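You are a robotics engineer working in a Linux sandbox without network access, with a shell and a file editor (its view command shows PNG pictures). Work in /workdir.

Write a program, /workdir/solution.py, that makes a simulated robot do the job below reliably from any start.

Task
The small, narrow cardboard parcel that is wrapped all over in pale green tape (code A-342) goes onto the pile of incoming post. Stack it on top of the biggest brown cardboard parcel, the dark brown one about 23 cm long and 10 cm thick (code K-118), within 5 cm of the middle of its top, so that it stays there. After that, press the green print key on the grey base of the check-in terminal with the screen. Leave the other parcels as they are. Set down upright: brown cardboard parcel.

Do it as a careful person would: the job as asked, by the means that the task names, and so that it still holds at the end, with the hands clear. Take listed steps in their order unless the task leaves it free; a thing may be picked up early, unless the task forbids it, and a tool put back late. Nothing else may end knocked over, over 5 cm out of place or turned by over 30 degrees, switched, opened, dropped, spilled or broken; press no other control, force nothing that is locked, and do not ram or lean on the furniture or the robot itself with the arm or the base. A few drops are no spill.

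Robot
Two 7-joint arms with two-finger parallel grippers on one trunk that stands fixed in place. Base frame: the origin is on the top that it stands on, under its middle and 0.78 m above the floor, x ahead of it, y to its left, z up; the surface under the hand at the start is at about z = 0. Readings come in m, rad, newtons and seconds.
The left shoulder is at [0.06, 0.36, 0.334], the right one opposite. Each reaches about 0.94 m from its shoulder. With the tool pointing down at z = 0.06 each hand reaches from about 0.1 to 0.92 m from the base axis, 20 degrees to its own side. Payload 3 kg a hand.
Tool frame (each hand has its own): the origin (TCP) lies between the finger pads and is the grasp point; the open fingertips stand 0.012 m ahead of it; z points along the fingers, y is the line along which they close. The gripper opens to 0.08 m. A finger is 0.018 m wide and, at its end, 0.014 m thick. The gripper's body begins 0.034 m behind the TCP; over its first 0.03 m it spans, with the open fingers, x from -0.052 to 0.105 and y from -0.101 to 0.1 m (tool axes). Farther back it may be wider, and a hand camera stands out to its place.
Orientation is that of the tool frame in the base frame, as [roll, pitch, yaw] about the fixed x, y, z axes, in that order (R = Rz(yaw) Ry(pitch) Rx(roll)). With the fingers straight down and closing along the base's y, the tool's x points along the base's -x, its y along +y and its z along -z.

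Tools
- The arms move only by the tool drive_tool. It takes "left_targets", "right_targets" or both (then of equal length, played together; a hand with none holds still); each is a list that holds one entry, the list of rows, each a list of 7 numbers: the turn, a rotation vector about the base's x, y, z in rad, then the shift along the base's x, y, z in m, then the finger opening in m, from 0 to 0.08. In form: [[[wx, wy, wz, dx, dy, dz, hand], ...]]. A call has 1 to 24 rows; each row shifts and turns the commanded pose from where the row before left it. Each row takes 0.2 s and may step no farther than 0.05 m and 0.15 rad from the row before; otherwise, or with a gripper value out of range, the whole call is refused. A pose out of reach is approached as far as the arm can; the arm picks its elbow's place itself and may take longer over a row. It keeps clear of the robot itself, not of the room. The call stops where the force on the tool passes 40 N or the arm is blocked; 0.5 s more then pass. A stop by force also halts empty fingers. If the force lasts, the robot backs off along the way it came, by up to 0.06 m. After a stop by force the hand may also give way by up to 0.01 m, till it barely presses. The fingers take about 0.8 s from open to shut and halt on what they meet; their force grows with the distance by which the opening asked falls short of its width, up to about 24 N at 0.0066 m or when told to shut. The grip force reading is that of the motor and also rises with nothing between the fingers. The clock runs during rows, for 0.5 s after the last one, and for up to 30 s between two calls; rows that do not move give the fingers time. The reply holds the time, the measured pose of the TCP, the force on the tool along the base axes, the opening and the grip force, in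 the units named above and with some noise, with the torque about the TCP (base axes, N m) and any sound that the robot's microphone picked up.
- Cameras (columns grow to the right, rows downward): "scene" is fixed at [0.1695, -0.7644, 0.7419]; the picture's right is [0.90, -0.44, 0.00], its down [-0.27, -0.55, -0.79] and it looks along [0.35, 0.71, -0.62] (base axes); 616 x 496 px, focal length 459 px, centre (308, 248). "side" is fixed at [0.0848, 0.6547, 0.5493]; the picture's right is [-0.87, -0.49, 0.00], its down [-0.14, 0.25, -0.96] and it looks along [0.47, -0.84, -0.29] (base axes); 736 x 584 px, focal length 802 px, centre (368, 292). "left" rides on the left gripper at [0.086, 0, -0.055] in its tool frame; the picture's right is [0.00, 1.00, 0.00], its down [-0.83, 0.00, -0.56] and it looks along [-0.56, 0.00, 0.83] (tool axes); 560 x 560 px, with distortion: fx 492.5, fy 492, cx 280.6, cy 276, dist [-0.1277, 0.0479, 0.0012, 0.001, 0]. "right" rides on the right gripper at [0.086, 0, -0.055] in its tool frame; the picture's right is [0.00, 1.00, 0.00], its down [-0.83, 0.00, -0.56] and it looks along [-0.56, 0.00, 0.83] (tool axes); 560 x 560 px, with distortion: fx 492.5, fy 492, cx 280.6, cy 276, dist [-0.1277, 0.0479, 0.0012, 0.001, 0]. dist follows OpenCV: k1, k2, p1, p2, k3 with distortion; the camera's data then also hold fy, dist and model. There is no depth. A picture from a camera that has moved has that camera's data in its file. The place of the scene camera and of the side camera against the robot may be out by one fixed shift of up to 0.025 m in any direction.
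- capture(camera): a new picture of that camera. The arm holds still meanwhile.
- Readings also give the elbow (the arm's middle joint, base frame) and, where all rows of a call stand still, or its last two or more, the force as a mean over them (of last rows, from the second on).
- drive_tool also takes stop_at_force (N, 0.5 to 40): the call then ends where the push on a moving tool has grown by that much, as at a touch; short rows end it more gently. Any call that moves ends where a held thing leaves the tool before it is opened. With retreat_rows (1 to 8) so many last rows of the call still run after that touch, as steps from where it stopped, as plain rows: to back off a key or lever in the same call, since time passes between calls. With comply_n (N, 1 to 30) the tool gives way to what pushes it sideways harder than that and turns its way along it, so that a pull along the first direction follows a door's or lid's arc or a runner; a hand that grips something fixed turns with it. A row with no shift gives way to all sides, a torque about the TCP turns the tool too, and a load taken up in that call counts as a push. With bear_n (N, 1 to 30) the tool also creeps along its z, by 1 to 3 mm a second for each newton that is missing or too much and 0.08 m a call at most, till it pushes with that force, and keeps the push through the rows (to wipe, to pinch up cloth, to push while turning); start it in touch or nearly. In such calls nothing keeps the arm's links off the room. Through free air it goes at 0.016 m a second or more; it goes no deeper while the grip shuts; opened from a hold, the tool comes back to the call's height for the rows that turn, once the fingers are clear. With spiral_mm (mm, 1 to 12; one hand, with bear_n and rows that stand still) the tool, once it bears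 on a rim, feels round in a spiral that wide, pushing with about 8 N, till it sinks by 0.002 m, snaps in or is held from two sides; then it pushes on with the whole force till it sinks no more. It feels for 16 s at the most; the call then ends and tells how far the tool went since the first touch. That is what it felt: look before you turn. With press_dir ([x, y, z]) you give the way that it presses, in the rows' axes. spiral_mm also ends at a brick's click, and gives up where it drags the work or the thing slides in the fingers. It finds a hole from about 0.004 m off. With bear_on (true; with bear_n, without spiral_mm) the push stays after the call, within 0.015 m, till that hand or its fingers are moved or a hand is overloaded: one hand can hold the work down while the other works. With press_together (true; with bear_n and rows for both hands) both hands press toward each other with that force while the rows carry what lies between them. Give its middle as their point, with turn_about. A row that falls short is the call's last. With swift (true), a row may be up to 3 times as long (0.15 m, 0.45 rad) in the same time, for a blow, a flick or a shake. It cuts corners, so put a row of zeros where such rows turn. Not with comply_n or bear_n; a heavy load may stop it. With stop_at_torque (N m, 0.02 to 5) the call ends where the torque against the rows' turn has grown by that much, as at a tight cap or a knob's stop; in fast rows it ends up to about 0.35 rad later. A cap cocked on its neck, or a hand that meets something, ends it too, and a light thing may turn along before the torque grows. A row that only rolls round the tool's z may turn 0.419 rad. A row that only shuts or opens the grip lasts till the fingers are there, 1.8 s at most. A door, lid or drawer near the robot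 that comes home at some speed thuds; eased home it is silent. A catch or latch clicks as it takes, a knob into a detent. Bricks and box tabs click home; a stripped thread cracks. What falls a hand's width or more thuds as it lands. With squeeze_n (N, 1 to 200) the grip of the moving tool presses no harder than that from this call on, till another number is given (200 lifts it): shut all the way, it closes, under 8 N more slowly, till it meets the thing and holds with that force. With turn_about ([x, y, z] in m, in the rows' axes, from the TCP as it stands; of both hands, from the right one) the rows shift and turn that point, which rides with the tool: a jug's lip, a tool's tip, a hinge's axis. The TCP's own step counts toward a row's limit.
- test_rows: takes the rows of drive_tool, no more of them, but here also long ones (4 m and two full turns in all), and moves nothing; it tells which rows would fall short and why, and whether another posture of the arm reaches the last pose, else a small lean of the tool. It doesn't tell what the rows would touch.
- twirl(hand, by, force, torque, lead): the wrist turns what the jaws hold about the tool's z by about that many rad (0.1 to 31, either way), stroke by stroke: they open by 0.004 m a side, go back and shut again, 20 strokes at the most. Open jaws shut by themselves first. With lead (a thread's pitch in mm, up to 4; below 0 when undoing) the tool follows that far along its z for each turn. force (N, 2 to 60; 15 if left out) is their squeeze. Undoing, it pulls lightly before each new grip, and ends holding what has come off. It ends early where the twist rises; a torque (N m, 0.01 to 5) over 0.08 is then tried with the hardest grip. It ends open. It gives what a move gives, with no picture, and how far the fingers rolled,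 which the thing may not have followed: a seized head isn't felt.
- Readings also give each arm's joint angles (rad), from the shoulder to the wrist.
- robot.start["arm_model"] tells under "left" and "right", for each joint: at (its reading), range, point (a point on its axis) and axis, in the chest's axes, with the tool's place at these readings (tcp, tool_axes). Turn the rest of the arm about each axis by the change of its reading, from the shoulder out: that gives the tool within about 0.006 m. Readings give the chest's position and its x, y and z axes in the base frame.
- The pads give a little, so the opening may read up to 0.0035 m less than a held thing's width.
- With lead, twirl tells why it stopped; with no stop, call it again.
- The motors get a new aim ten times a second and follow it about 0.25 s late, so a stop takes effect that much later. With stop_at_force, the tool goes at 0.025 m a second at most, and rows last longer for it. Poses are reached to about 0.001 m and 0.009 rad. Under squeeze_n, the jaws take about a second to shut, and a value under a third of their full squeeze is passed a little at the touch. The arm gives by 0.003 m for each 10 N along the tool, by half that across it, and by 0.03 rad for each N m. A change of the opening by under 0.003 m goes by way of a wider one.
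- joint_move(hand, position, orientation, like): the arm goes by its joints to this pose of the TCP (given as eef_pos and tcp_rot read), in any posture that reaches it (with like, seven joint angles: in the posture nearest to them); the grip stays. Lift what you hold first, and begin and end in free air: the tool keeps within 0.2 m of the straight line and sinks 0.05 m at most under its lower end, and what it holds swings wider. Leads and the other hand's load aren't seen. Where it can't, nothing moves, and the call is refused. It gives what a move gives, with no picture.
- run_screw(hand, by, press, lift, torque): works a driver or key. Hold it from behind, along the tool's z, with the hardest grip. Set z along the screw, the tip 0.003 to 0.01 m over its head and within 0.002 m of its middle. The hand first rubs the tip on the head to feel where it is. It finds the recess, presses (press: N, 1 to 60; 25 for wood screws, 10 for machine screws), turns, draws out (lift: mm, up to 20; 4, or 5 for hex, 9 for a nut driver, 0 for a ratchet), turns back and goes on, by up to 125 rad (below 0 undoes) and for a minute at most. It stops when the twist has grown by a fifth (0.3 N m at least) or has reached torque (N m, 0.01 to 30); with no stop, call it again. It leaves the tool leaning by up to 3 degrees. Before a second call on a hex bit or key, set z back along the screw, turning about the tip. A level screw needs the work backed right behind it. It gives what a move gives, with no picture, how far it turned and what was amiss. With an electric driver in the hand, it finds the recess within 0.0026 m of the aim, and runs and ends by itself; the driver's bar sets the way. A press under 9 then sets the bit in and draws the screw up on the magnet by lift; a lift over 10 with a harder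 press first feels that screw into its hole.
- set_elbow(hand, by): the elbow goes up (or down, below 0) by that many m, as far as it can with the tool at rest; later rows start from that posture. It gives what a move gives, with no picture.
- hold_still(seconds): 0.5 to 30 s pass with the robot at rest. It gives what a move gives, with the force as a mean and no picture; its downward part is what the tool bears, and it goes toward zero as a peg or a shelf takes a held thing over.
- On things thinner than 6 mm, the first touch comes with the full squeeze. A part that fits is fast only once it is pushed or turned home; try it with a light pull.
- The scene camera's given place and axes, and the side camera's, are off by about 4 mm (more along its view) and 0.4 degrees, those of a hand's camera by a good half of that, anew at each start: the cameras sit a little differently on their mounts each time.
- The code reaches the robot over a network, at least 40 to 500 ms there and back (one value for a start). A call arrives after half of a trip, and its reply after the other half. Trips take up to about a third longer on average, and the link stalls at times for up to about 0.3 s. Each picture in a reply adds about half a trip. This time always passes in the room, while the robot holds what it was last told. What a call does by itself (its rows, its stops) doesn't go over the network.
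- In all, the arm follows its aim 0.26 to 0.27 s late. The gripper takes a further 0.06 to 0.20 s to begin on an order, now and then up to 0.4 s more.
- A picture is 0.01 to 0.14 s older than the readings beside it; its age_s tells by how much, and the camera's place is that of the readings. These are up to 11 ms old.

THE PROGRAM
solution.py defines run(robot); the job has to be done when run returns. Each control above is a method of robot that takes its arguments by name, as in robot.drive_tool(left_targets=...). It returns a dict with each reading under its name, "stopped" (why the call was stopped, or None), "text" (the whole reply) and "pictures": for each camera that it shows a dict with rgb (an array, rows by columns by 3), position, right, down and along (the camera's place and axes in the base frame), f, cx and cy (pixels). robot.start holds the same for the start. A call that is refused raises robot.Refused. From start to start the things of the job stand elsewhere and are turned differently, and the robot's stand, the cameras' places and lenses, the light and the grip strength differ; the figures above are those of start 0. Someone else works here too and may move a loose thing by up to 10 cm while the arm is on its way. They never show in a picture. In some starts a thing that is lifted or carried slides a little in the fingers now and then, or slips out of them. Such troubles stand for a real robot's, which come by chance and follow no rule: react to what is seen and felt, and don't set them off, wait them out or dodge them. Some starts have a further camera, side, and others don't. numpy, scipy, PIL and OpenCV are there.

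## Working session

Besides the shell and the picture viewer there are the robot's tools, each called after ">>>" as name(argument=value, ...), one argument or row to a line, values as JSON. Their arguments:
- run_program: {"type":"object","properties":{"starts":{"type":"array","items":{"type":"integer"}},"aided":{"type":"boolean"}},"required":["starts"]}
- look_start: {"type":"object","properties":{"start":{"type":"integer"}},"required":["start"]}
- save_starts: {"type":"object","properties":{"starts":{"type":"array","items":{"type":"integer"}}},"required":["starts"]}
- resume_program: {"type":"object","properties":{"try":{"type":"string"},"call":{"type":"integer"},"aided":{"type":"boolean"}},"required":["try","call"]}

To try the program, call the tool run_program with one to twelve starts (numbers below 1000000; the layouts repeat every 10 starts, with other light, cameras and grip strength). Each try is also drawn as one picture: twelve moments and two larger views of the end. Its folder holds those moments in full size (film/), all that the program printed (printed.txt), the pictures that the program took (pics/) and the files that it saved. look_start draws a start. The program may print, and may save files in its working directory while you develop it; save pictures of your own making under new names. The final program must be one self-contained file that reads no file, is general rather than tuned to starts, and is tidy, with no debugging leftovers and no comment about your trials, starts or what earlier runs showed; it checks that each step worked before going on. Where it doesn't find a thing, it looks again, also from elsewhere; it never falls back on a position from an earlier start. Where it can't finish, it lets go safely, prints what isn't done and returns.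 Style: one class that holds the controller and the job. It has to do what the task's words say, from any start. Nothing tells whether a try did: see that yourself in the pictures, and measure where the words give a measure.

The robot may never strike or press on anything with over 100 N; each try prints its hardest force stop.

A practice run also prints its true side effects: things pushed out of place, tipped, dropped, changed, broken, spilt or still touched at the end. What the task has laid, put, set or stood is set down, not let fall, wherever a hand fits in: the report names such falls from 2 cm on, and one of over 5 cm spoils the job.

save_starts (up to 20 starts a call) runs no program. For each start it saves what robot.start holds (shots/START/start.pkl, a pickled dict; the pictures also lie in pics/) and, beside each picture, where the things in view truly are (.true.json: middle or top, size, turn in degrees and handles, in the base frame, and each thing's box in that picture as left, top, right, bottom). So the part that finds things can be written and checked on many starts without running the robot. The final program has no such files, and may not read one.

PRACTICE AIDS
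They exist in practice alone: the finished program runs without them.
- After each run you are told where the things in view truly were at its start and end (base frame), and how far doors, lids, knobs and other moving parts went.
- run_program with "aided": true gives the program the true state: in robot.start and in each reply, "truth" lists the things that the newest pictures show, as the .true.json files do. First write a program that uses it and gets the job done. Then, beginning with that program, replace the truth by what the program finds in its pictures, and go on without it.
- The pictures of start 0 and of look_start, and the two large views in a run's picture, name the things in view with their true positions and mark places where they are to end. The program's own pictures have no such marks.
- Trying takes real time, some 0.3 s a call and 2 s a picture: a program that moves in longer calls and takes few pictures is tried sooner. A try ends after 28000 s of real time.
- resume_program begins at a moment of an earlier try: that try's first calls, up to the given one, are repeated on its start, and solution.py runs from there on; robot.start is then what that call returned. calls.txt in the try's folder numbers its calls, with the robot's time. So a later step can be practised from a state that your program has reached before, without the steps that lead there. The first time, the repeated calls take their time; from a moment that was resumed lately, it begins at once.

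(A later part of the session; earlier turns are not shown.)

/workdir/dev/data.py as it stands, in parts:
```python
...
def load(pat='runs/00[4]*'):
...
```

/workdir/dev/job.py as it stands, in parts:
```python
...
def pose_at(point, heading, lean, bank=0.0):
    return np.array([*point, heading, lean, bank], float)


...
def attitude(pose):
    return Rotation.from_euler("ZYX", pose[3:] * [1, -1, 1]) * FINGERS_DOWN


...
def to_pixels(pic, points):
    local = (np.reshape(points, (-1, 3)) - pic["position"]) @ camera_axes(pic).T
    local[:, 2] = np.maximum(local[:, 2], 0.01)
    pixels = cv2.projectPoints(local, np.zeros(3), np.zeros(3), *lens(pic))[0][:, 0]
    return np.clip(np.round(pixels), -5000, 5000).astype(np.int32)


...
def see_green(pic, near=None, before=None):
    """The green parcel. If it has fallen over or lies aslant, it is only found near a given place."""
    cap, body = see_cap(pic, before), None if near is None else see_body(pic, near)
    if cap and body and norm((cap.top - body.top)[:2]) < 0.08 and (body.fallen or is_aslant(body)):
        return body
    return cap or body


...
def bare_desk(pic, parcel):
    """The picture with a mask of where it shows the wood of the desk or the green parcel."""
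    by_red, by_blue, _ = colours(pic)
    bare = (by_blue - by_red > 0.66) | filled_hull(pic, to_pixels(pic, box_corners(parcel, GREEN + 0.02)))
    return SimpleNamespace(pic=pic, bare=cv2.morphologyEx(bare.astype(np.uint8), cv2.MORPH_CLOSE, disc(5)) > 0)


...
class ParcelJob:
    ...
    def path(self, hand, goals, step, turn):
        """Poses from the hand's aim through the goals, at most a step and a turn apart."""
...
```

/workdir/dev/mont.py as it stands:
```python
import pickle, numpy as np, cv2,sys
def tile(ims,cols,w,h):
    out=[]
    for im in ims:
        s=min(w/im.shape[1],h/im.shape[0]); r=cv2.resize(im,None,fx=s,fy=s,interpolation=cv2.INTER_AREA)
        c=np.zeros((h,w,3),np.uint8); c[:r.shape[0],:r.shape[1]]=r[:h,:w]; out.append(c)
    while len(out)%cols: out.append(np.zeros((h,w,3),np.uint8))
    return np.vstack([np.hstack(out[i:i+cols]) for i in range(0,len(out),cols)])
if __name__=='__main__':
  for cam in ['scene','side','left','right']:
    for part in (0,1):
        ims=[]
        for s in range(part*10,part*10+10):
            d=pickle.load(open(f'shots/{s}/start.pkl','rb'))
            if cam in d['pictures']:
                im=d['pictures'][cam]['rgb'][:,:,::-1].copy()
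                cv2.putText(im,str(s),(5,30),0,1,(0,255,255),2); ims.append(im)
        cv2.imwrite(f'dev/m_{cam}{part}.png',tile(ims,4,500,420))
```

>>> run_program(
  starts=[2000,2010,2020,2030,2001,2011,2005,2015,2007,2017,2008,2018],
  aided=true,
)

```text
start 2000: the program ran to its end; ended at 817 s after 591 calls; force stops 6, the hardest at 40 N; side effects: none; picture: runs/039_start2000/film.png
truly, at the start (base frame, m): cardboard parcel middle [0.32, -0.404, 0.036], turned -75.0 degrees; cardboard parcel middle [0.607, 0.177, 0.196], turned -105.0 degrees; print key middle [0.532, -0.195, 0.049], slid to -0.0 (shut 0.0, open 0.003); feed key middle [0.555, -0.55, 0.08], slid to -0.0 (shut 0.0, open 0.003); printer lid middle [0.639, -0.52, 0.085], turned to -0.0 degrees (shut 0.0, open 105.0); parcel terminal plug middle [0.77, -0.43, 0.16], turned -90.0 degrees; mode dial middle [0.548, -0.312, 0.054], turned to -40.0 degrees (shut -40.0, open 40.0); label printer middle [0.61, -0.52, 0.039], turned -90.0 degrees; parcel scale middle [0.345, -0.69, 0.19], turned -90.0 degrees
truly, at the end (base frame, m): cardboard parcel middle [0.603, 0.174, 0.273], turned 75.0 degrees; cardboard parcel middle [0.607, 0.177, 0.196], turned -105.0 degrees; print key middle [0.532, -0.195, 0.049], slid to -0.0 (shut 0.0, open 0.003); large padded mailer middle [0.584, 0.204, 0.122], turned -95.0 degrees; padded mailer middle [0.609, 0.172, 0.118], turned -95.0 degrees; dark mailing bag middle [0.52, 0.256, 0.087], turned -74.0 degrees
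truly, parts that move: print key slides from 0 (shut) to 3 (open) mm: -0 at the start, -0 to 3 on the way, -0 at the end; feed key slides from 0 (shut) to 3 (open) mm: -0 at the start, -0 to -0 on the way, -0 at the end; printer lid turns from 0 (shut) to 105 (open) degrees: -0 at the start, -0 to -0 on the way, -0 at the end; mode dial turns from -40 (shut) to 40 (open) degrees: -40 at the start, -40 to -40 on the way, -40 at the end; undo key slides from 0 (shut) to 3 (open) mm: -0 at the start, -0 to -0 on the way, -0 at the end; terminal power switch turns from -12 (shut) to 12 (open) degrees: 12 at the start, 12 to 12 on the way, 12 at the end; parcel scale tare button slides from 0 (shut) to 2 (open) mm: -0 at the start, -0 to -0 on the way, -0 at the end
Done: the green parcel stands on the brown one and the print key was pressed.

start 2010: the program ran to its end; ended at 145 s after 113 calls; force stops 0; side effects: none; picture: runs/039_start2010/film.png
truly, at the start (base frame, m): cardboard parcel middle [0.32, -0.404, 0.036], turned -75.0 degrees; cardboard parcel middle [0.607, 0.177, 0.196], turned -105.0 degrees; print key middle [0.532, -0.195, 0.049], slid to -0.0 (shut 0.0, open 0.003); parcel terminal plug middle [0.77, -0.43, 0.16], turned -90.0 degrees; large padded mailer middle [0.584, 0.204, 0.122], turned -95.0 degrees; padded mailer middle [0.609, 0.172, 0.118], turned -95.0 degrees; mode dial middle [0.548, -0.312, 0.054], turned to -40.0 degrees (shut -40.0, open 40.0); printer lid middle [0.639, -0.52, 0.085], turned to -0.0 degrees (shut 0.0, open 105.0); feed key middle [0.555, -0.55, 0.08], slid to -0.0 (shut 0.0, open 0.003); undo key middle [0.532, -0.242, 0.049], slid to -0.0 (shut 0.0, open 0.003); cardboard parcel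 middle [0.702, 0.065, 0.056], turned -86.0 degrees; scanner plug middle [0.635, -0.135, 0.069], turned -90.0 degrees; label printer middle [0.61, -0.52, 0.039], turned -90.0 degrees; terminal power switch middle [0.536, -0.13, 0.048], turned to 12.0 degrees (shut -12.0, open 12.0); parcel terminal cord middle [0.733, -0.416, 0.04]; dark mailing bag middle [0.52, 0.256, 0.087], turned -74.0 degrees
truly, at the end (base frame, m): cardboard parcel middle [0.602, 0.176, 0.274], turned -105.0 degrees; cardboard parcel middle [0.607, 0.177, 0.196], turned -106.0 degrees; print key middle [0.532, -0.195, 0.049], slid to -0.0 (shut 0.0, open 0.003); large padded mailer middle [0.584, 0.204, 0.122], turned -95.0 degrees; padded mailer middle [0.609, 0.172, 0.118], turned -95.0 degrees; dark mailing bag middle [0.52, 0.256, 0.087], turned -74.0 degrees
truly, parts that move: print key slides from 0 (shut) to 3 (open) mm: -0 at the start, -0 to 3 on the way, -0 at the end; mode dial turns from -40 (shut) to 40 (open) degrees: -40 at the start, -40 to -40 on the way, -40 at the end; printer lid turns from 0 (shut) to 105 (open) degrees: -0 at the start, -0 to -0 on the way, -0 at the end; feed key slides from 0 (shut) to 3 (open) mm: -0 at the start, -0 to -0 on the way, -0 at the end; undo key slides from 0 (shut) to 3 (open) mm: -0 at the start, -0 to -0 on the way, -0 at the end; terminal power switch turns from -12 (shut) to 12 (open) degrees: 12 at the start, 12 to 12 on the way, 12 at the end; parcel scale tare button slides from 0 (shut) to 2 (open) mm: -0 at the start, -0 to -0 on the way, -0 at the end
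Done: the green parcel stands on the brown one and the print key was pressed.

start 2020: the program ran to its end; ended at 140 s after 83 calls; force stops 0; side effects: none; picture: runs/039_start2020/film.png
truly, at the start (base frame, m): cardboard parcel middle [0.32, -0.404, 0.036], turned -75.0 degrees; cardboard parcel middle [0.607, 0.177, 0.196], turned -105.0 degrees; print key middle [0.532, -0.195, 0.049], slid to -0.0 (shut 0.0, open 0.003); large padded mailer middle [0.584, 0.204, 0.122], turned -95.0 degrees; padded mailer middle [0.609, 0.172, 0.118], turned -95.0 degrees; dark mailing bag middle [0.52, 0.256, 0.087], turned -74.0 degrees; feed key middle [0.555, -0.55, 0.08], slid to -0.0 (shut 0.0, open 0.003); mode dial middle [0.548, -0.312, 0.054], turned to -40.0 degrees (shut -40.0, open 40.0); printer lid middle [0.639, -0.52, 0.085], turned to -0.0 degrees (shut 0.0, open 105.0); parcel terminal plug middle [0.77, -0.43, 0.16], turned -90.0 degrees; padded mailer middle [0.446, 0.16, 0.007], turned -118.0 degrees; cardboard parcel middle [0.702, 0.065, 0.056], turned -86.0 degrees; cardboard parcel middle [0.442, 0.267, 0.04], turned -65.0 degrees; terminal power switch middle [0.536, -0.13, 0.048], turned to 12.0 degrees (shut -12.0, open 12.0)
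truly, at the end (base frame, m): cardboard parcel middle [0.606, 0.174, 0.273], turned -105.0 degrees; cardboard parcel middle [0.607, 0.177, 0.196], turned -105.0 degrees; print key middle [0.532, -0.195, 0.049], slid to -0.0 (shut 0.0, open 0.003); large padded mailer middle [0.584, 0.204, 0.122], turned -95.0 degrees; padded mailer middle [0.609, 0.172, 0.118], turned -95.0 degrees; dark mailing bag middle [0.52, 0.256, 0.087], turned -74.0 degrees
truly, parts that move: print key slides from 0 (shut) to 3 (open) mm: -0 at the start, -0 to 3 on the way, -0 at the end; feed key slides from 0 (shut) to 3 (open) mm: -0 at the start, -0 to -0 on the way, -0 at the end; mode dial turns from -40 (shut) to 40 (open) degrees: -40 at the start, -40 to -40 on the way, -40 at the end; printer lid turns from 0 (shut) to 105 (open) degrees: -0 at the start, -0 to -0 on the way, -0 at the end; terminal power switch turns from -12 (shut) to 12 (open) degrees: 12 at the start, 12 to 12 on the way, 12 at the end; undo key slides from 0 (shut) to 3 (open) mm: -0 at the start, -0 to -0 on the way, -0 at the end; parcel scale tare button slides from 0 (shut) to 2 (open) mm: -0 at the start, -0 to -0 on the way, -0 at the end
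Done: the green parcel stands on the brown one and the print key was pressed.

start 2030: the program ran to its end; ended at 120 s after 83 calls; force stops 0; side effects: none; picture: runs/039_start2030/film.png
truly, at the start (base frame, m): cardboard parcel middle [0.32, -0.404, 0.036], turned -75.0 degrees; cardboard parcel middle [0.607, 0.177, 0.196], turned -105.0 degrees; print key middle [0.532, -0.195, 0.049], slid to -0.0 (shut 0.0, open 0.003); large padded mailer middle [0.584, 0.204, 0.122], turned -95.0 degrees
truly, at the end (base frame, m): cardboard parcel middle [0.604, 0.177, 0.274], turned -105.0 degrees; cardboard parcel middle [0.607, 0.177, 0.196], turned -106.0 degrees; print key middle [0.532, -0.195, 0.049], slid to -0.0 (shut 0.0, open 0.003); large padded mailer middle [0.584, 0.204, 0.122], turned -95.0 degrees; padded mailer middle [0.609, 0.172, 0.118], turned -95.0 degrees; dark mailing bag middle [0.52, 0.256, 0.087], turned -74.0 degrees
truly, parts that move: print key slides from 0 (shut) to 3 (open) mm: -0 at the start, -0 to 3 on the way, -0 at the end; mode dial turns from -40 (shut) to 40 (open) degrees: -40 at the start, -40 to -40 on the way, -40 at the end; undo key slides from 0 (shut) to 3 (open) mm: -0 at the start, -0 to -0 on the way, -0 at the end; feed key slides from 0 (shut) to 3 (open) mm: -0 at the start, -0 to -0 on the way, -0 at the end; printer lid turns from 0 (shut) to 105 (open) degrees: -0 at the start, -0 to -0 on the way, -0 at the end; terminal power switch turns from -12 (shut) to 12 (open) degrees: 12 at the start, 12 to 12 on the way, 12 at the end; parcel scale tare button slides from 0 (shut) to 2 (open) mm: -0 at the start, -0 to -0 on the way, -0 at the end
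Done: the green parcel stands on the brown one and the print key was pressed.

start 2001: the program ran to its end; ended at 119 s after 98 calls; force stops 0; side effects: none; picture: runs/039_start2001/film.png
truly, at the start (base frame, m): cardboard parcel middle [0.234, -0.271, 0.036], turned -159.0 degrees; cardboard parcel middle [0.607, 0.227, 0.196], turned -105.0 degrees; print key middle [0.532, -0.145, 0.049], slid to -0.0 (shut 0.0, open 0.003); large padded mailer middle [0.584, 0.254, 0.122], turned -95.0 degrees; padded mailer middle [0.609, 0.222, 0.118], turned -95.0 degrees; dark mailing bag middle [0.52, 0.306, 0.087], turned -74.0 degrees; cardboard parcel middle [0.702, 0.115, 0.056], turned -86.0 degrees; cardboard parcel middle [0.589, 0.306, 0.035], turned -76.0 degrees; cardboard parcel middle [0.442, 0.318, 0.04], turned -65.0 degrees; cardboard parcel middle [0.702, 0.355, 0.056], turned -98.0 degrees; padded mailer middle [0.446, 0.21, 0.007], turned -118.0 degrees; scanner plug middle [0.635, -0.085, 0.069], turned -90.0 degrees; parcel terminal plug middle [0.77, -0.38, 0.16], turned -90.0 degrees; terminal power switch middle [0.536, -0.08, 0.048], turned to 12.0 degrees (shut -12.0, open 12.0)
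truly, at the end (base frame, m): cardboard parcel middle [0.602, 0.225, 0.273], turned -105.0 degrees; cardboard parcel middle [0.607, 0.227, 0.196], turned -105.0 degrees; print key middle [0.532, -0.145, 0.049], slid to -0.0 (shut 0.0, open 0.003); large padded mailer middle [0.584, 0.254, 0.122], turned -95.0 degrees; padded mailer middle [0.609, 0.222, 0.118], turned -95.0 degrees; dark mailing bag middle [0.52, 0.306, 0.087], turned -74.0 degrees; rubber stamp middle [0.31, -0.91, 0.129], turned -80.0 degrees
truly, parts that move: print key slides from 0 (shut) to 3 (open) mm: -0 at the start, -0 to 3 on the way, -0 at the end; terminal power switch turns from -12 (shut) to 12 (open) degrees: 12 at the start, 12 to 12 on the way, 12 at the end; mode dial turns from -40 (shut) to 40 (open) degrees: -40 at the start, -40 to -40 on the way, -40 at the end; undo key slides from 0 (shut) to 3 (open) mm: -0 at the start, -0 to -0 on the way, -0 at the end; feed key slides from 0 (shut) to 3 (open) mm: -0 at the start, -0 to -0 on the way, -0 at the end; printer lid turns from 0 (shut) to 105 (open) degrees: -0 at the start, -0 to -0 on the way, -0 at the end
Done: the green parcel stands on the brown one and the print key was pressed.

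start 2011: the program ran to its end; ended at 188 s after 188 calls; force stops 0; side effects: none; picture: runs/039_start2011/film.png
truly, at the start (base frame, m): cardboard parcel middle [0.234, -0.271, 0.036], turned -159.0 degrees; cardboard parcel middle [0.607, 0.227, 0.196], turned -105.0 degrees; print key middle [0.532, -0.145, 0.049], slid to -0.0 (shut 0.0, open 0.003); parcel terminal plug middle [0.77, -0.38, 0.16], turned -90.0 degrees; mode dial middle [0.548, -0.262, 0.054], turned to -40.0 degrees (shut -40.0, open 40.0); printer lid middle [0.639, -0.47, 0.085], turned to -0.0 degrees (shut 0.0, open 105.0); undo key middle [0.532, -0.192, 0.049], slid to -0.0 (shut 0.0, open 0.003); scanner plug middle [0.635, -0.085, 0.069], turned -90.0 degrees; feed key middle [0.555, -0.5, 0.08], slid to -0.0 (shut 0.0, open 0.003); parcel terminal cord middle [0.733, -0.366, 0.04]; large padded mailer middle [0.584, 0.254, 0.122], turned -95.0 degrees; padded mailer middle [0.609, 0.222, 0.118], turned -95.0 degrees; label printer middle [0.61, -0.47, 0.039], turned -90.0 degrees; terminal power switch middle [0.536, -0.08, 0.048], turned to 12.0 degrees (shut -12.0, open 12.0)
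truly, at the end (base frame, m): cardboard parcel middle [0.605, 0.225, 0.273], turned -105.0 degrees; cardboard parcel middle [0.607, 0.227, 0.196], turned -105.0 degrees; print key middle [0.532, -0.145, 0.049], slid to -0.0 (shut 0.0, open 0.003); large padded mailer middle [0.584, 0.254, 0.122], turned -95.0 degrees; padded mailer middle [0.609, 0.222, 0.118], turned -95.0 degrees; dark mailing bag middle [0.52, 0.306, 0.087], turned -74.0 degrees
truly, parts that move: print key slides from 0 (shut) to 3 (open) mm: -0 at the start, -0 to 3 on the way, -0 at the end; mode dial turns from -40 (shut) to 40 (open) degrees: -40 at the start, -40 to -40 on the way, -40 at the end; printer lid turns from 0 (shut) to 105 (open) degrees: -0 at the start, -0 to -0 on the way, -0 at the end; undo key slides from 0 (shut) to 3 (open) mm: -0 at the start, -0 to -0 on the way, -0 at the end; feed key slides from 0 (shut) to 3 (open) mm: -0 at the start, -0 to -0 on the way, -0 at the end; terminal power switch turns from -12 (shut) to 12 (open) degrees: 12 at the start, 12 to 12 on the way, 12 at the end; parcel scale tare button slides from 0 (shut) to 2 (open) mm: -0 at the start, -0 to -0 on the way, -0 at the end
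Done: the green parcel stands on the brown one and the print key was pressed.

start 2005: the program ran to its end; ended at 100 s after 62 calls; force stops 0; side effects: none; picture: runs/039_start2005/film.png
truly, at the start (base frame, m): cardboard parcel middle [0.313, -0.379, 0.036], turned -157.0 degrees; cardboard parcel middle [0.607, 0.227, 0.196], turned -105.0 degrees; print key middle [0.532, -0.145, 0.049], slid to -0.0 (shut 0.0, open 0.003); large padded mailer middle [0.584, 0.254, 0.122], turned -95.0 degrees; padded mailer middle [0.609, 0.222, 0.118], turned -95.0 degrees; parcel terminal plug middle [0.77, -0.38, 0.16], turned -90.0 degrees; dark mailing bag middle [0.52, 0.306, 0.087], turned -74.0 degrees; scanner plug middle [0.635, -0.085, 0.069], turned -90.0 degrees; cardboard parcel middle [0.702, 0.115, 0.056], turned -86.0 degrees; terminal power switch middle [0.536, -0.08, 0.048], turned to 12.0 degrees (shut -12.0, open 12.0); printer lid middle [0.639, -0.47, 0.085], turned to -0.0 degrees (shut 0.0, open 105.0); feed key middle [0.555, -0.5, 0.08], slid to -0.0 (shut 0.0, open 0.003); padded mailer middle [0.446, 0.21, 0.007], turned -118.0 degrees; mode dial middle [0.548, -0.262, 0.054], turned to -40.0 degrees (shut -40.0, open 40.0); label printer plug middle [0.77, -0.62, 0.16], turned -90.0 degrees; cardboard parcel middle [0.589, 0.306, 0.035], turned -76.0 degrees
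truly, at the end (base frame, m): cardboard parcel middle [0.605, 0.224, 0.273], turned -105.0 degrees; cardboard parcel middle [0.607, 0.227, 0.196], turned -106.0 degrees; print key middle [0.532, -0.145, 0.049], slid to -0.0 (shut 0.0, open 0.003); large padded mailer middle [0.584, 0.254, 0.122], turned -95.0 degrees; padded mailer middle [0.609, 0.222, 0.118], turned -95.0 degrees; dark mailing bag middle [0.52, 0.306, 0.087], turned -74.0 degrees
truly, parts that move: print key slides from 0 (shut) to 3 (open) mm: -0 at the start, -0 to 3 on the way, -0 at the end; terminal power switch turns from -12 (shut) to 12 (open) degrees: 12 at the start, 12 to 12 on the way, 12 at the end; printer lid turns from 0 (shut) to 105 (open) degrees: -0 at the start, -0 to -0 on the way, -0 at the end; feed key slides from 0 (shut) to 3 (open) mm: -0 at the start, -0 to -0 on the way, -0 at the end; mode dial turns from -40 (shut) to 40 (open) degrees: -40 at the start, -40 to -40 on the way, -40 at the end; undo key slides from 0 (shut) to 3 (open) mm: -0 at the start, -0 to -0 on the way, -0 at the end; parcel scale tare button slides from 0 (shut) to 2 (open) mm: -0 at the start, -0 to -0 on the way, -0 at the end
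Done: the green parcel stands on the brown one and the print key was pressed.

start 2015: the program ran to its end; ended at 85 s after 55 calls; force stops 0; side effects: none; picture: runs/039_start2015/film.png
truly, at the start (base frame, m): cardboard parcel middle [0.313, -0.379, 0.036], turned -157.0 degrees; cardboard parcel middle [0.607, 0.227, 0.196], turned -105.0 degrees; print key middle [0.532, -0.145, 0.049], slid to -0.0 (shut 0.0, open 0.003); parcel terminal plug middle [0.77, -0.38, 0.16], turned -90.0 degrees; printer lid middle [0.639, -0.47, 0.085], turned to -0.0 degrees (shut 0.0, open 105.0); feed key middle [0.555, -0.5, 0.08], slid to -0.0 (shut 0.0, open 0.003); mode dial middle [0.548, -0.262, 0.054], turned to -40.0 degrees (shut -40.0, open 40.0); label printer middle [0.61, -0.47, 0.039], turned -90.0 degrees; label printer plug middle [0.77, -0.62, 0.16], turned -90.0 degrees; parcel terminal cord middle [0.733, -0.366, 0.04]; undo key middle [0.532, -0.192, 0.049], slid to -0.0 (shut 0.0, open 0.003); large padded mailer middle [0.584, 0.254, 0.122], turned -95.0 degrees
truly, at the end (base frame, m): cardboard parcel middle [0.606, 0.227, 0.274], turned -105.0 degrees; cardboard parcel middle [0.607, 0.227, 0.196], turned -105.0 degrees; print key middle [0.532, -0.145, 0.049], slid to -0.0 (shut 0.0, open 0.003); large padded mailer middle [0.584, 0.254, 0.122], turned -95.0 degrees; padded mailer middle [0.609, 0.222, 0.118], turned -95.0 degrees; dark mailing bag middle [0.52, 0.306, 0.087], turned -74.0 degrees
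truly, parts that move: print key slides from 0 (shut) to 3 (open) mm: -0 at the start, -0 to 3 on the way, -0 at the end; printer lid turns from 0 (shut) to 105 (open) degrees: -0 at the start, -0 to -0 on the way, -0 at the end; feed key slides from 0 (shut) to 3 (open) mm: -0 at the start, -0 to -0 on the way, -0 at the end; mode dial turns from -40 (shut) to 40 (open) degrees: -40 at the start, -40 to -40 on the way, -40 at the end; undo key slides from 0 (shut) to 3 (open) mm: -0 at the start, -0 to -0 on the way, -0 at the end; terminal power switch turns from -12 (shut) to 12 (open) degrees: 12 at the start, 12 to 12 on the way, 12 at the end
Done: the green parcel stands on the brown one and the print key was pressed.

start 2007: the program ran to its end; ended at 153 s after 105 calls; force stops 0; side effects: none; picture: runs/039_start2007/film.png
truly, at the start (base frame, m): cardboard parcel middle [0.285, -0.417, 0.036], turned 138.0 degrees; cardboard parcel middle [0.607, 0.227, 0.196], turned -105.0 degrees; print key middle [0.532, -0.145, 0.049], slid to -0.0 (shut 0.0, open 0.003); large padded mailer middle [0.584, 0.254, 0.122], turned -95.0 degrees; padded mailer middle [0.609, 0.222, 0.118], turned -95.0 degrees; mode dial middle [0.548, -0.262, 0.054], turned to -40.0 degrees (shut -40.0, open 40.0); cardboard parcel middle [0.702, 0.115, 0.056], turned -86.0 degrees; dark mailing bag middle [0.52, 0.306, 0.087], turned -74.0 degrees; undo key middle [0.532, -0.192, 0.049], slid to -0.0 (shut 0.0, open 0.003); feed key middle [0.555, -0.5, 0.08], slid to -0.0 (shut 0.0, open 0.003); scanner plug middle [0.635, -0.085, 0.069], turned -90.0 degrees; printer lid middle [0.639, -0.47, 0.085], turned to -0.0 degrees (shut 0.0, open 105.0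); terminal power switch middle [0.536, -0.08, 0.048], turned to 12.0 degrees (shut -12.0, open 12.0); parcel terminal plug middle [0.77, -0.38, 0.16], turned -90.0 degrees
truly, at the end (base frame, m): cardboard parcel middle [0.603, 0.226, 0.274], turned -106.0 degrees; cardboard parcel middle [0.607, 0.227, 0.196], turned -105.0 degrees; print key middle [0.532, -0.145, 0.049], slid to -0.0 (shut 0.0, open 0.003); large padded mailer middle [0.584, 0.254, 0.122], turned -95.0 degrees; padded mailer middle [0.609, 0.222, 0.118], turned -95.0 degrees; dark mailing bag middle [0.52, 0.306, 0.087], turned -74.0 degrees
truly, parts that move: print key slides from 0 (shut) to 3 (open) mm: -0 at the start, -0 to 3 on the way, -0 at the end; mode dial turns from -40 (shut) to 40 (open) degrees: -40 at the start, -40 to -40 on the way, -40 at the end; undo key slides from 0 (shut) to 3 (open) mm: -0 at the start, -0 to -0 on the way, -0 at the end; feed key slides from 0 (shut) to 3 (open) mm: -0 at the start, -0 to -0 on the way, -0 at the end; printer lid turns from 0 (shut) to 105 (open) degrees: -0 at the start, -0 to -0 on the way, -0 at the end; terminal power switch turns from -12 (shut) to 12 (open) degrees: 12 at the start, 12 to 12 on the way, 12 at the end; parcel scale tare button slides from 0 (shut) to 2 (open) mm: -0 at the start, -0 to -0 on the way, -0 at the end
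Done: the green parcel stands on the brown one and the print key was pressed.

start 2017: the program ran to its end; ended at 129 s after 95 calls; force stops 0; side effects: none; picture: runs/039_start2017/film.png
truly, at the start (base frame, m): cardboard parcel middle [0.285, -0.417, 0.036], turned 138.0 degrees; cardboard parcel middle [0.607, 0.227, 0.196], turned -105.0 degrees; print key middle [0.532, -0.145, 0.049], slid to -0.0 (shut 0.0, open 0.003); large padded mailer middle [0.584, 0.254, 0.122], turned -95.0 degrees; padded mailer middle [0.609, 0.222, 0.118], turned -95.0 degrees; dark mailing bag middle [0.52, 0.306, 0.087], turned -74.0 degrees; cardboard parcel middle [0.702, 0.115, 0.056], turned -86.0 degrees; mode dial middle [0.548, -0.262, 0.054], turned to -40.0 degrees (shut -40.0, open 40.0); cardboard parcel middle [0.589, 0.306, 0.035], turned -76.0 degrees; scanner plug middle [0.635, -0.085, 0.069], turned -90.0 degrees
truly, at the end (base frame, m): cardboard parcel middle [0.603, 0.226, 0.274], turned -105.0 degrees; cardboard parcel middle [0.607, 0.227, 0.196], turned -106.0 degrees; print key middle [0.532, -0.145, 0.049], slid to -0.0 (shut 0.0, open 0.003); large padded mailer middle [0.584, 0.254, 0.122], turned -95.0 degrees; padded mailer middle [0.609, 0.222, 0.118], turned -95.0 degrees; dark mailing bag middle [0.52, 0.306, 0.087], turned -74.0 degrees
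truly, parts that move: print key slides from 0 (shut) to 3 (open) mm: -0 at the start, -0 to 3 on the way, -0 at the end; mode dial turns from -40 (shut) to 40 (open) degrees: -40 at the start, -40 to -40 on the way, -40 at the end; undo key slides from 0 (shut) to 3 (open) mm: -0 at the start, -0 to -0 on the way, -0 at the end; terminal power switch turns from -12 (shut) to 12 (open) degrees: 12 at the start, 12 to 12 on the way, 12 at the end; feed key slides from 0 (shut) to 3 (open) mm: -0 at the start, -0 to -0 on the way, -0 at the end; printer lid turns from 0 (shut) to 105 (open) degrees: -0 at the start, -0 to -0 on the way, -0 at the end; parcel scale tare button slides from 0 (shut) to 2 (open) mm: -0 at the start, -0 to -0 on the way, -0 at the end
Done: the green parcel stands on the brown one and the print key was pressed.

start 2008: the program ran to its end; ended at 88 s after 56 calls; force stops 0; side effects: none; picture: runs/039_start2008/film.png
truly, at the start (base frame, m): cardboard parcel middle [0.216, -0.212, 0.036], turned -166.0 degrees; cardboard parcel middle [0.607, 0.277, 0.196], turned -105.0 degrees; print key middle [0.532, -0.095, 0.049], slid to -0.0 (shut 0.0, open 0.003); large padded mailer middle [0.584, 0.304, 0.122], turned -95.0 degrees; padded mailer middle [0.609, 0.272, 0.118], turned -95.0 degrees; dark mailing bag middle [0.52, 0.356, 0.087], turned -74.0 degrees; parcel terminal plug middle [0.77, -0.33, 0.16], turned -90.0 degrees; mode dial middle [0.548, -0.212, 0.054], turned to -40.0 degrees (shut -40.0, open 40.0); cardboard parcel middle [0.702, 0.165, 0.056], turned -86.0 degrees; printer lid middle [0.639, -0.42, 0.085], turned to -0.0 degrees (shut 0.0, open 105.0); feed key middle [0.555, -0.45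, 0.08], slid to -0.0 (shut 0.0, open 0.003); cardboard parcel middle [0.589, 0.356, 0.035], turned -76.0 degrees; undo key middle [0.532, -0.142, 0.049], slid to -0.0 (shut 0.0, open 0.003); label printer middle [0.61, -0.42, 0.039], turned -90.0 degrees; cardboard parcel middle [0.442, 0.368, 0.04], turned -65.0 degrees
truly, at the end (base frame, m): cardboard parcel middle [0.602, 0.276, 0.274], turned -105.0 degrees; cardboard parcel middle [0.607, 0.277, 0.196], turned -105.0 degrees; print key middle [0.532, -0.095, 0.049], slid to -0.0 (shut 0.0, open 0.003); large padded mailer middle [0.584, 0.304, 0.122], turned -95.0 degrees; padded mailer middle [0.609, 0.272, 0.118], turned -95.0 degrees; dark mailing bag middle [0.52, 0.356, 0.087], turned -74.0 degrees; rubber stamp middle [0.31, -0.86, 0.129], turned -80.0 degrees
truly, parts that move: print key slides from 0 (shut) to 3 (open) mm: -0 at the start, -0 to 3 on the way, -0 at the end; mode dial turns from -40 (shut) to 40 (open) degrees: -40 at the start, -40 to -40 on the way, -40 at the end; printer lid turns from 0 (shut) to 105 (open) degrees: -0 at the start, -0 to -0 on the way, -0 at the end; feed key slides from 0 (shut) to 3 (open) mm: -0 at the start, -0 to -0 on the way, -0 at the end; undo key slides from 0 (shut) to 3 (open) mm: -0 at the start, -0 to -0 on the way, -0 at the end; terminal power switch turns from -12 (shut) to 12 (open) degrees: 12 at the start, 12 to 12 on the way, 12 at the end
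Done: the green parcel stands on the brown one and the print key was pressed.

start 2018: the program ran to its end; ended at 92 s after 56 calls; force stops 0; side effects: none; picture: runs/039_start2018/film.png
truly, at the start (base frame, m): cardboard parcel middle [0.216, -0.212, 0.036], turned -166.0 degrees; cardboard parcel middle [0.607, 0.277, 0.196], turned -105.0 degrees; print key middle [0.532, -0.095, 0.049], slid to -0.0 (shut 0.0, open 0.003); parcel terminal plug middle [0.77, -0.33, 0.16], turned -90.0 degrees; large padded mailer middle [0.584, 0.304, 0.122], turned -95.0 degrees; padded mailer middle [0.609, 0.272, 0.118], turned -95.0 degrees; mode dial middle [0.548, -0.212, 0.054], turned to -40.0 degrees (shut -40.0, open 40.0); undo key middle [0.532, -0.142, 0.049], slid to -0.0 (shut 0.0, open 0.003); scanner plug middle [0.635, -0.035, 0.069], turned -90.0 degrees; dark mailing bag middle [0.52, 0.356, 0.087], turned -74.0 degrees; printer lid middle [0.639, -0.42, 0.085], turned to -0.0 degrees (shut 0.0, open 105.0); terminal power switch middle [0.536, -0.03, 0.048], turned to 12.0 degrees (shut -12.0, open 12.0); feed key middle [0.555, -0.45, 0.08], slid to -0.0 (shut 0.0, open 0.003); parcel terminal cord middle [0.733, -0.316, 0.04]; label printer middle [0.61, -0.42, 0.039], turned -90.0 degrees
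truly, at the end (base frame, m): cardboard parcel middle [0.605, 0.275, 0.273], turned -106.0 degrees; cardboard parcel middle [0.607, 0.277, 0.196], turned -105.0 degrees; print key middle [0.532, -0.095, 0.049], slid to -0.0 (shut 0.0, open 0.003); large padded mailer middle [0.584, 0.304, 0.122], turned -95.0 degrees; padded mailer middle [0.609, 0.272, 0.118], turned -95.0 degrees; rubber stamp middle [0.31, -0.86, 0.129], turned -80.0 degrees; dark mailing bag middle [0.52, 0.356, 0.087], turned -74.0 degrees
truly, parts that move: print key slides from 0 (shut) to 3 (open) mm: -0 at the start, -0 to 3 on the way, -0 at the end; mode dial turns from -40 (shut) to 40 (open) degrees: -40 at the start, -40 to -40 on the way, -40 at the end; undo key slides from 0 (shut) to 3 (open) mm: -0 at the start, -0 to -0 on the way, -0 at the end; printer lid turns from 0 (shut) to 105 (open) degrees: -0 at the start, -0 to -0 on the way, -0 at the end; terminal power switch turns from -12 (shut) to 12 (open) degrees: 12 at the start, 12 to 12 on the way, 12 at the end; feed key slides from 0 (shut) to 3 (open) mm: -0 at the start, -0 to -0 on the way, -0 at the end
Done: the green parcel stands on the brown one and the print key was pressed.
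```

```bash
cd /workdir; cp dev/job_v5.py solution.py; for d in runs/039_*; do echo "== $d"; grep -E "GRASP|STOP|SHORT|draw_clear" $d/log.txt | grep -v -E "set_down|SHORT.* 0\.0(1|2)[0-9] |SHORT.* 0\.2[0-9]{2} .* at .* 0\.2[0-9]{2} " | sed -E "s/T \([^)]*\) //; s/; the comm.*//; s/'//g; s/miss \([^)]*\)//" | cut -c1-190; done
```

```text
== runs/039_start2000
  GRASP {hand: right, heading: 0.28, lean: -0.3, offset: 0.0, direct: 0.0, cost: 4.67} tests 11
  GRASP {hand: right, heading: 0.23, lean: 0.0, offset: 0.03, direct: 0.0, cost: 8.03} tests 8
 56.1 pick r 12 (0.367 -0.495 0.070) w 0.0802 F (-1.1 0.3 2.0) q (-0.3 0.1 -0.1 2.9 0.0 0.1 -0.6)  STOP stopped in row 9 (right hand): the force on the tool changed by as much as was asked
  GRASP {hand: right, heading: 0.23, lean: 0.0, offset: 0.05, direct: 0.0, cost: 7.44} tests 7
 81.2 pick r 12 (0.389 -0.490 0.071) w 0.0802 F (0.2 -0.3 0.8) q (-0.2 0.1 -0.1 2.9 0.1 0.2 -0.7)  STOP stopped in row 8 (right hand): the force on the tool passed its limit at 40 N (the rea
  GRASP {hand: right, heading: 0.23, lean: 0.0, offset: 0.0, direct: 0.0, cost: 7.92} tests 8
106.3 pick r 11 (0.341 -0.500 0.071) w 0.0802 F (-0.8 -1.1 0.4) q (-0.2 0.0 -0.2 3.0 0.1 0.1 -0.7)  STOP stopped in row 8 (right hand): the force on the tool passed its limit at 40 N (the re
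  GRASP {hand: right, heading: 3.37, lean: 0.0, offset: 0.0, direct: 0.0, cost: 8.27} tests 10
133.1 pick r 12 (0.353 -0.496 0.071) w 0.0802 F (0.4 0.6 -0.7) q (1.4 -0.2 -2.0 2.9 -0.8 0.2 -3.2)  STOP stopped in row 9 (right hand): the force on the tool changed by as much as was asked
  SHORT of (0.352 -0.496 0.046 3.370 -0.000 0.000) at (0.353 -0.496 0.071 3.365 0.002 0.002) 
  GRASP {hand: right, heading: 3.37, lean: 0.0, offset: -0.03, direct: 0.0, cost: 8.01} tests 7
159.3 pick r 11 (0.379 -0.490 0.070) w 0.0802 F (0.2 0.3 -0.6) q (1.6 -0.2 -2.1 2.8 -0.8 0.3 -3.2)  STOP stopped in row 8 (right hand): the force on the tool passed its limit at 40 N (the re
  SHORT of (0.379 -0.490 0.046 3.374 -0.000 0.000) at (0.379 -0.490 0.070 3.376 -0.002 0.007) 
  GRASP {hand: right, heading: 0.23, lean: -0.3, offset: 0.05, direct: 0.0, cost: 8.33} tests 9
185.6 pick r 12 (0.401 -0.488 0.076) w 0.0802 F (-1.3 1.6 2.5) q (-0.1 0.2 -0.2 2.7 -0.2 0.6 -0.3)  STOP stopped in row 9 (right hand): the force on the tool changed by as much as was asked
  GRASP {hand: right, heading: 3.37, lean: 0.5, offset: 0.0, direct: 0.0, cost: 8.83} tests 13
214.1 pick r 12 (0.380 -0.493 0.081) w 0.0802 F (-0.6 1.4 2.6) q (0.6 0.3 -0.8 2.6 -0.1 0.8 -3.6)  STOP stopped in row 8 (right hand): the force on the tool changed by as much as was asked
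  SHORT of (0.367 -0.496 0.057 3.381 0.500 0.000) at (0.380 -0.493 0.081 3.383 0.498 0.006) 
  GRASP {hand: right, heading: 3.36, lean: 0.0, offset: -0.05, direct: 0.0, cost: 8.36} tests 9
242.5 pick r 11 (0.405 -0.478 0.083) w 0.0801 F (-0.4 0.0 2.2) q (1.6 -0.2 -2.1 2.8 -0.6 0.3 -3.3)  STOP stopped in row 5 (right hand): the force on the tool changed by as much as was asked
  SHORT of (0.405 -0.480 0.045 3.368 -0.000 0.000) at (0.405 -0.478 0.083 3.364 0.002 0.002) 
  GRASP {hand: right, heading: 0.22, lean: -0.5, offset: 0.03, direct: 0.0, cost: 8.24} tests 8
269.3 pick r 11 (0.380 -0.490 0.081) w 0.0802 F (-0.3 0.8 1.0) q (-0.1 0.2 -0.1 2.6 -0.3 0.8 -0.3)  STOP stopped in row 8 (right hand): the force on the tool changed by as much as was asked
  GRASP {hand: right, heading: 3.37, lean: 0.5, offset: 0.0, direct: 0.0, cost: 8.83} tests 13
299.5 pick r 11 (0.382 -0.484 0.086) w 0.0801 F (0.5 0.3 1.6) q (0.7 0.3 -0.9 2.6 -0.0 0.8 -3.6)  STOP stopped in row 6 (right hand): the force on the tool changed by as much as was asked
  SHORT of (0.366 -0.488 0.057 3.342 0.500 0.000) at (0.382 -0.484 0.086 3.341 0.499 0.009) 
  GRASP {hand: right, heading: 0.22, lean: 0.0, offset: 0.05, direct: 0.0, cost: 6.78} tests 7
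326.3 pick r 12 (0.391 -0.484 0.070) w 0.0802 F (-0.6 -0.3 2.3) q (-0.1 0.1 -0.2 2.9 0.1 0.2 -0.6)  STOP stopped in row 9 (right hand): the force on the tool changed by as much as was asked
  GRASP {hand: right, heading: 3.37, lean: 0.5, offset: 0.0, direct: 0.0, cost: 8.83} tests 13
355.6 pick r 11 (0.379 -0.494 0.082) w 0.0802 F (-0.4 0.9 0.3) q (0.6 0.3 -0.9 2.6 -0.1 0.8 -3.6)  STOP stopped in row 7 (right hand): the force on the tool passed its limit at 40 N (the rea
  SHORT of (0.367 -0.496 0.057 3.371 0.500 0.000) at (0.379 -0.494 0.082 3.378 0.490 0.007) 
  GRASP {hand: right, heading: 0.22, lean: 0.0, offset: 0.05, direct: 0.0, cost: 7.42} tests 7
381.9 pick r 11 (0.391 -0.493 0.071) w 0.0802 F (0.5 -0.2 0.9) q (-0.1 0.1 -0.2 2.8 0.2 0.2 -0.7)  STOP stopped in row 8 (right hand): the force on the tool passed its limit at 40 N (the rea
  GRASP {hand: right, heading: 3.37, lean: 0.5, offset: 0.0, direct: 0.0, cost: 8.83} tests 13
410.7 pick r 11 (0.379 -0.485 0.078) w 0.0802 F (0.5 -0.4 0.8) q (0.6 0.3 -0.9 2.6 -0.0 0.8 -3.6)  STOP stopped in row 8 (right hand): the force on the tool changed by as much as was asked
  SHORT of (0.366 -0.488 0.057 3.364 0.500 0.000) at (0.379 -0.485 0.078 3.358 0.494 0.016) 
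  GRASP {hand: right, heading: 0.23, lean: 0.0, offset: 0.05, direct: 0.0, cost: 6.78} tests 7
438.4 pick r 12 (0.388 -0.487 0.069) w 0.0802 F (0.9 0.5 0.4) q (-0.1 0.1 -0.2 2.9 0.1 0.1 -0.6)  STOP stopped in row 9 (right hand): the force on the tool changed by as much as was asked
  GRASP {hand: right, heading: 0.23, lean: -0.5, offset: 0.0, direct: 0.0, cost: 8.53} tests 11
466.1 pick r 12 (0.356 -0.492 0.082) w 0.0802 F (-0.5 0.6 0.5) q (-0.2 0.1 -0.2 2.7 -0.3 0.8 -0.3)  STOP stopped in row 8 (right hand): the force on the tool changed by as much as was asked
  GRASP {hand: right, heading: 3.37, lean: 0.5, offset: 0.0, direct: 0.0, cost: 8.83} tests 12
494.3 pick r 12 (0.379 -0.485 0.079) w 0.0802 F (0.1 0.9 2.3) q (0.6 0.3 -0.8 2.6 -0.0 0.8 -3.6)  STOP stopped in row 9 (right hand): the force on the tool changed by as much as was asked
  SHORT of (0.367 -0.488 0.057 3.354 0.500 0.000) at (0.379 -0.485 0.079 3.357 0.501 0.013) 
  GRASP {hand: right, heading: 0.22, lean: 0.0, offset: 0.0, direct: 0.0, cost: 8.55} tests 10
522.8 pick r 12 (0.323 -0.541 0.051) w 0.0802 F (-7.0 82.2 57.1) q (0.3 0.4 -0.7 3.0 0.0 -0.4 -0.7)  STOP stopped in row 9 (right hand): the force on the tool changed by as much as was asked
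  SHORT of (0.340 -0.496 0.046 0.232 -0.000 0.000) at (0.323 -0.541 0.051 0.342 0.007 -0.334) 
  GRASP {hand: right, heading: -2.7, lean: 0.0, offset: -0.03, direct: 0.0, cost: 7.53} tests 7
560.7 put_on_desk r 6 (0.370 -0.488 0.103) w 0.0000 F (-0.2 -0.1 -0.1) q (-1.7 -0.3 1.5 2.9 0.8 0.4 1.8)  STOP stopped in row 6 (right hand): the held thing left the tool
  SHORT of (0.369 -0.489 0.101 -2.700 0.000 0.000) at (0.370 -0.488 0.103 -2.700 0.002 0.006) 
  GRASP {hand: right, heading: -2.68, lean: 0.0, offset: 0.0, direct: 0.0, cost: 6.53} tests 5
600.7 put_on_desk r 6 (0.350 -0.502 0.101) w 0.0002 F (-0.5 -0.8 0.0) q (-1.7 -0.3 1.4 2.9 0.9 0.4 1.6)  STOP stopped in row 6 (right hand): the held thing left the tool
  SHORT of (0.349 -0.501 0.101 -2.680 0.000 0.000) at (0.350 -0.502 0.101 -2.679 -0.000 -0.002) 
  GRASP {hand: right, heading: -2.72, lean: 0.0, offset: 0.0, direct: 0.0, cost: 7.18} tests 7
635.9 pick r 12 (0.355 -0.502 0.060) w 0.0799 F (0.1 1.5 0.9) q (-2.3 -0.3 2.1 2.8 1.1 0.3 1.5)  STOP stopped in row 11 (right hand): the force on the tool passed its limit at 40 N (the read
  SHORT of (0.357 -0.503 0.046 -2.708 -0.000 0.000) at (0.355 -0.502 0.060 -2.711 -0.005 0.012) 
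  GRASP {hand: right, heading: -2.71, lean: 0.0, offset: -0.03, direct: 0.0, cost: 7.23} tests 7
674.3 put_on_desk r 6 (0.384 -0.489 0.099) w 0.0002 F (0.2 0.6 -1.4) q (-1.8 -0.3 1.6 2.8 0.9 0.4 1.7)  STOP stopped in row 6 (right hand): the held thing left the tool
  SHORT of (0.383 -0.491 0.101 -2.706 0.000 0.000) at (0.384 -0.489 0.099 -2.704 0.002 0.002) 
  GRASP {hand: right, heading: -2.68, lean: 0.0, offset: -0.03, direct: 0.0, cost: 6.59} tests 6
  SHORT of (0.342 -0.229 0.070 -2.678 0.000 0.000) at (0.350 -0.269 0.103 -2.667 -0.002 -0.002) ["right hand out of reach, approached as far as the arm can: row 12 (row 12: the arm would mee
  SHORT of (0.376 -0.256 0.166 -2.667 -0.002 -0.004) at (0.349 -0.270 0.106 -2.667 -0.002 -0.004) ["right hand out of reach, approached as far as the arm can: row 1 (row 1: the arm would mee
  GRASP {hand: left, heading: -2.67, lean: 0.0, offset: 0.0, direct: 1.0, cost: 0.45} tests 1
== runs/039_start2001
  GRASP {hand: left, heading: -1.19, lean: 0.3, offset: -0.05, direct: 0.0, cost: 7.52} tests 28
  GRASP {hand: left, heading: -1.18, lean: 0.0, offset: 0.0, direct: 1.0, cost: 0.01} tests 1
== runs/039_start2005
  GRASP {hand: left, heading: -1.16, lean: 0.0, offset: 0.0, direct: 1.0, cost: 0.02} tests 1
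  GRASP {hand: left, heading: -1.17, lean: 0.0, offset: 0.0, direct: 1.0, cost: 0.02} tests 1
== runs/039_start2007
  GRASP {hand: left, heading: -2.29, lean: 0.3, offset: 0.0, direct: 1.0, cost: 1.84} tests 2
  GRASP {hand: left, heading: -2.28, lean: 0.3, offset: 0.0, direct: 1.0, cost: 1.83} tests 2
 39.1 put_on_pile l 5 (0.283 -0.414 0.135) w 0.0000 F (0.1 0.2 0.6) q (1.0 1.1 0.4 1.1 -0.1 0.9 -1.0)  STOP stopped in row 5 (left hand): the held thing left the tool
  SHORT of (0.283 -0.415 0.135 -2.281 0.300 0.000) at (0.283 -0.414 0.135 -2.283 0.296 0.002) 
  GRASP {hand: left, heading: -2.27, lean: 0.3, offset: 0.0, direct: 1.0, cost: 1.83} tests 2
 58.2 put_on_pile l 5 (0.280 -0.413 0.134) w 0.0001 F (0.7 -1.0 0.8) q (1.0 1.0 0.4 1.1 -0.1 0.9 -1.0)  STOP stopped in row 5 (left hand): the held thing left the tool
  SHORT of (0.280 -0.413 0.135 -2.267 0.300 0.000) at (0.280 -0.413 0.134 -2.273 0.306 0.007) 
  GRASP {hand: left, heading: -2.15, lean: 0.0, offset: 0.0, direct: 1.0, cost: 0.89} tests 1
 76.8 put_on_pile l 4 (0.271 -0.406 0.127) w 0.0000 F (0.0 0.6 -0.3) q (1.1 1.1 0.4 0.8 -0.4 1.2 -0.7)  STOP stopped in row 4 (left hand): the held thing left the tool
  SHORT of (0.271 -0.406 0.126 -2.142 0.000 0.000) at (0.271 -0.406 0.127 -2.149 -0.000 -0.001) 
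  GRASP {hand: left, heading: -2.12, lean: 0.0, offset: 0.0, direct: 1.0, cost: 0.88} tests 1
== runs/039_start2008
  GRASP {hand: left, heading: -1.32, lean: 0.0, offset: 0.0, direct: 1.0, cost: 0.96} tests 1
== runs/039_start2010
  GRASP {hand: right, heading: 0.27, lean: -0.3, offset: 0.0, direct: 0.0, cost: 4.67} tests 11
  GRASP {hand: right, heading: 0.26, lean: -0.3, offset: 0.05, direct: 0.0, cost: 7.72} tests 21
  GRASP {hand: left, heading: 0.25, lean: 0.0, offset: 0.0, direct: 1.0, cost: 0.42} tests 1
== runs/039_start2011
  GRASP {hand: left, heading: -1.19, lean: 0.3, offset: -0.05, direct: 0.0, cost: 7.53} tests 27
  GRASP {hand: right, heading: -1.2, lean: -0.5, offset: 0.05, direct: 0.0, cost: 12.2} tests 51
  GRASP {hand: left, heading: -1.19, lean: 0.0, offset: 0.0, direct: 1.0, cost: 0.01} tests 1
 93.9 put_on_pile l 5 (0.315 -0.244 0.126) w 0.0000 F (0.2 0.7 0.6) q (0.8 0.6 0.4 1.8 -0.4 0.8 0.2)  STOP stopped in row 5 (left hand): the held thing left the tool
  SHORT of (0.316 -0.243 0.126 -1.191 0.000 0.000) at (0.315 -0.244 0.126 -1.187 -0.002 0.001) 
  GRASP {hand: left, heading: -1.19, lean: 0.0, offset: 0.0, direct: 1.0, cost: 0.0} tests 1
112.1 put_on_pile l 20 (0.306 -0.247 0.126) w 0.0001 F (0.3 -0.2 1.2) q (0.8 0.6 0.4 1.8 -0.4 0.8 0.2)  STOP stopped in row 2 (left hand): the held thing left the tool
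  SHORT of (0.602 0.227 0.327 -0.257 0.000 0.000) at (0.306 -0.247 0.126 -1.187 -0.000 0.002) 
  GRASP {hand: left, heading: -1.21, lean: 0.0, offset: 0.0, direct: 1.0, cost: 0.01} tests 1
== runs/039_start2015
  GRASP {hand: left, heading: -1.17, lean: 0.0, offset: 0.0, direct: 1.0, cost: 0.02} tests 1
== runs/039_start2017
  GRASP {hand: left, heading: -2.29, lean: 0.3, offset: 0.0, direct: 1.0, cost: 1.84} tests 2
 34.8 put_on_pile l 4 (0.285 -0.414 0.133) w 0.0000 F (0.7 -0.3 0.1) q (1.0 1.1 0.4 1.1 -0.1 0.9 -1.0)  STOP stopped in row 4 (left hand): the held thing left the tool
  SHORT of (0.286 -0.414 0.133 -2.282 0.300 0.000) at (0.285 -0.414 0.133 -2.283 0.300 0.001) 
  GRASP {hand: left, heading: -2.21, lean: 0.5, offset: -0.03, direct: 0.0, cost: 6.4} tests 11
 57.0 put_on_desk l 10 (0.335 -0.219 0.087) w 0.0003 F (-0.8 0.1 -0.1) q (0.4 0.7 0.7 2.0 0.1 0.4 -1.4)  STOP stopped in row 10 (left hand): the held thing left the tool
  SHORT of (0.335 -0.220 0.083 -2.206 0.500 0.000) at (0.335 -0.219 0.087 -2.205 0.498 0.002) 
  GRASP {hand: left, heading: -2.09, lean: 0.0, offset: 0.0, direct: 1.0, cost: 0.27} tests 1
== runs/039_start2018
  GRASP {hand: left, heading: -1.32, lean: 0.0, offset: 0.0, direct: 1.0, cost: 0.64} tests 1
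== runs/039_start2020
  GRASP {hand: right, heading: 0.27, lean: -0.3, offset: 0.0, direct: 0.0, cost: 4.66} tests 11
  GRASP {hand: left, heading: 0.27, lean: 0.0, offset: 0.0, direct: 1.0, cost: 0.43} tests 1
== runs/039_start2030
  GRASP {hand: right, heading: 0.27, lean: -0.3, offset: 0.0, direct: 0.0, cost: 4.67} tests 11
  GRASP {hand: left, heading: 0.27, lean: 0.0, offset: 0.0, direct: 1.0, cost: 0.43} tests 1
```

```bash
cd /workdir; grep -E "TRUE g" runs/039_start2000/log.txt | tr '\n' ' '; python3 - <<'E'
import cv2,sys,pickle,numpy as np
sys.path.insert(0,'dev')
from mont import tile
import job as J
sh=pickle.load(open('runs/039_start2000/shots.pkl','rb'))
print([(i,s[0],s[1][0]) for i,s in enumerate(sh[:12])])
ims=[sh[i][2]['rgb'][:,:,::-1].copy() for i in (3,6,7)]
pic=sh[3][2]; p=J.see_green(pic); desk=J.bare_desk(pic,p)
m=ims[0].copy(); m[~desk.bare]=(m[~desk.bare]*0.5+[0,0,120]).astype(np.uint8)
pose=J.pose_at([0.367,-0.495,0.045],0.23,0.0)
for q in J.to_pixels(pic,np.minimum(pose[:3]+J.attitude(pose).apply(J.HAND_POINTS),[9,9,.1])): cv2.circle(m,tuple(map(int,q)),4,(0,255,255),-1)
ims[0]=m
cv2.imwrite('dev/v.png',tile(ims,3,460,460))
E
```

```text
  TRUE g [0.32, -0.404, 0.036] -75.0 0   TRUE g [0.339, -0.481, 0.036] -78.0 0   TRUE g [0.344, -0.5, 0.036] -78.0 0   TRUE g [0.335, -0.502, 0.036] -66.0 0   TRUE g [0.34, -0.503, 0.036] -64.0 0   TRUE g [0.348, -0.504, 0.036] -66.0 0   TRUE g [0.358, -0.502, 0.036] -64.0 0   TRUE g [0.318, -0.285, 0.036] -64.0 0   TRUE g [0.605, 0.176, 0.308] 75.0 0   TRUE g [0.603, 0.174, 0.273] 75.0 3 [(0, 'look_around', 'l'), (1, 'view_pile', 'l'), (2, 'view_pile', 'l'), (3, 'look_around', 'r'), (4, 'close_in', 'r'), (5, 'close_in', 'r'), (6, 'find_green', 'r'), (7, 'close_in', 'r'), (8, 'close_in', 'r'), (9, 'find_green',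 'r'), (10, 'close_in', 'r'), (11, 'close_in', 'r')]
```

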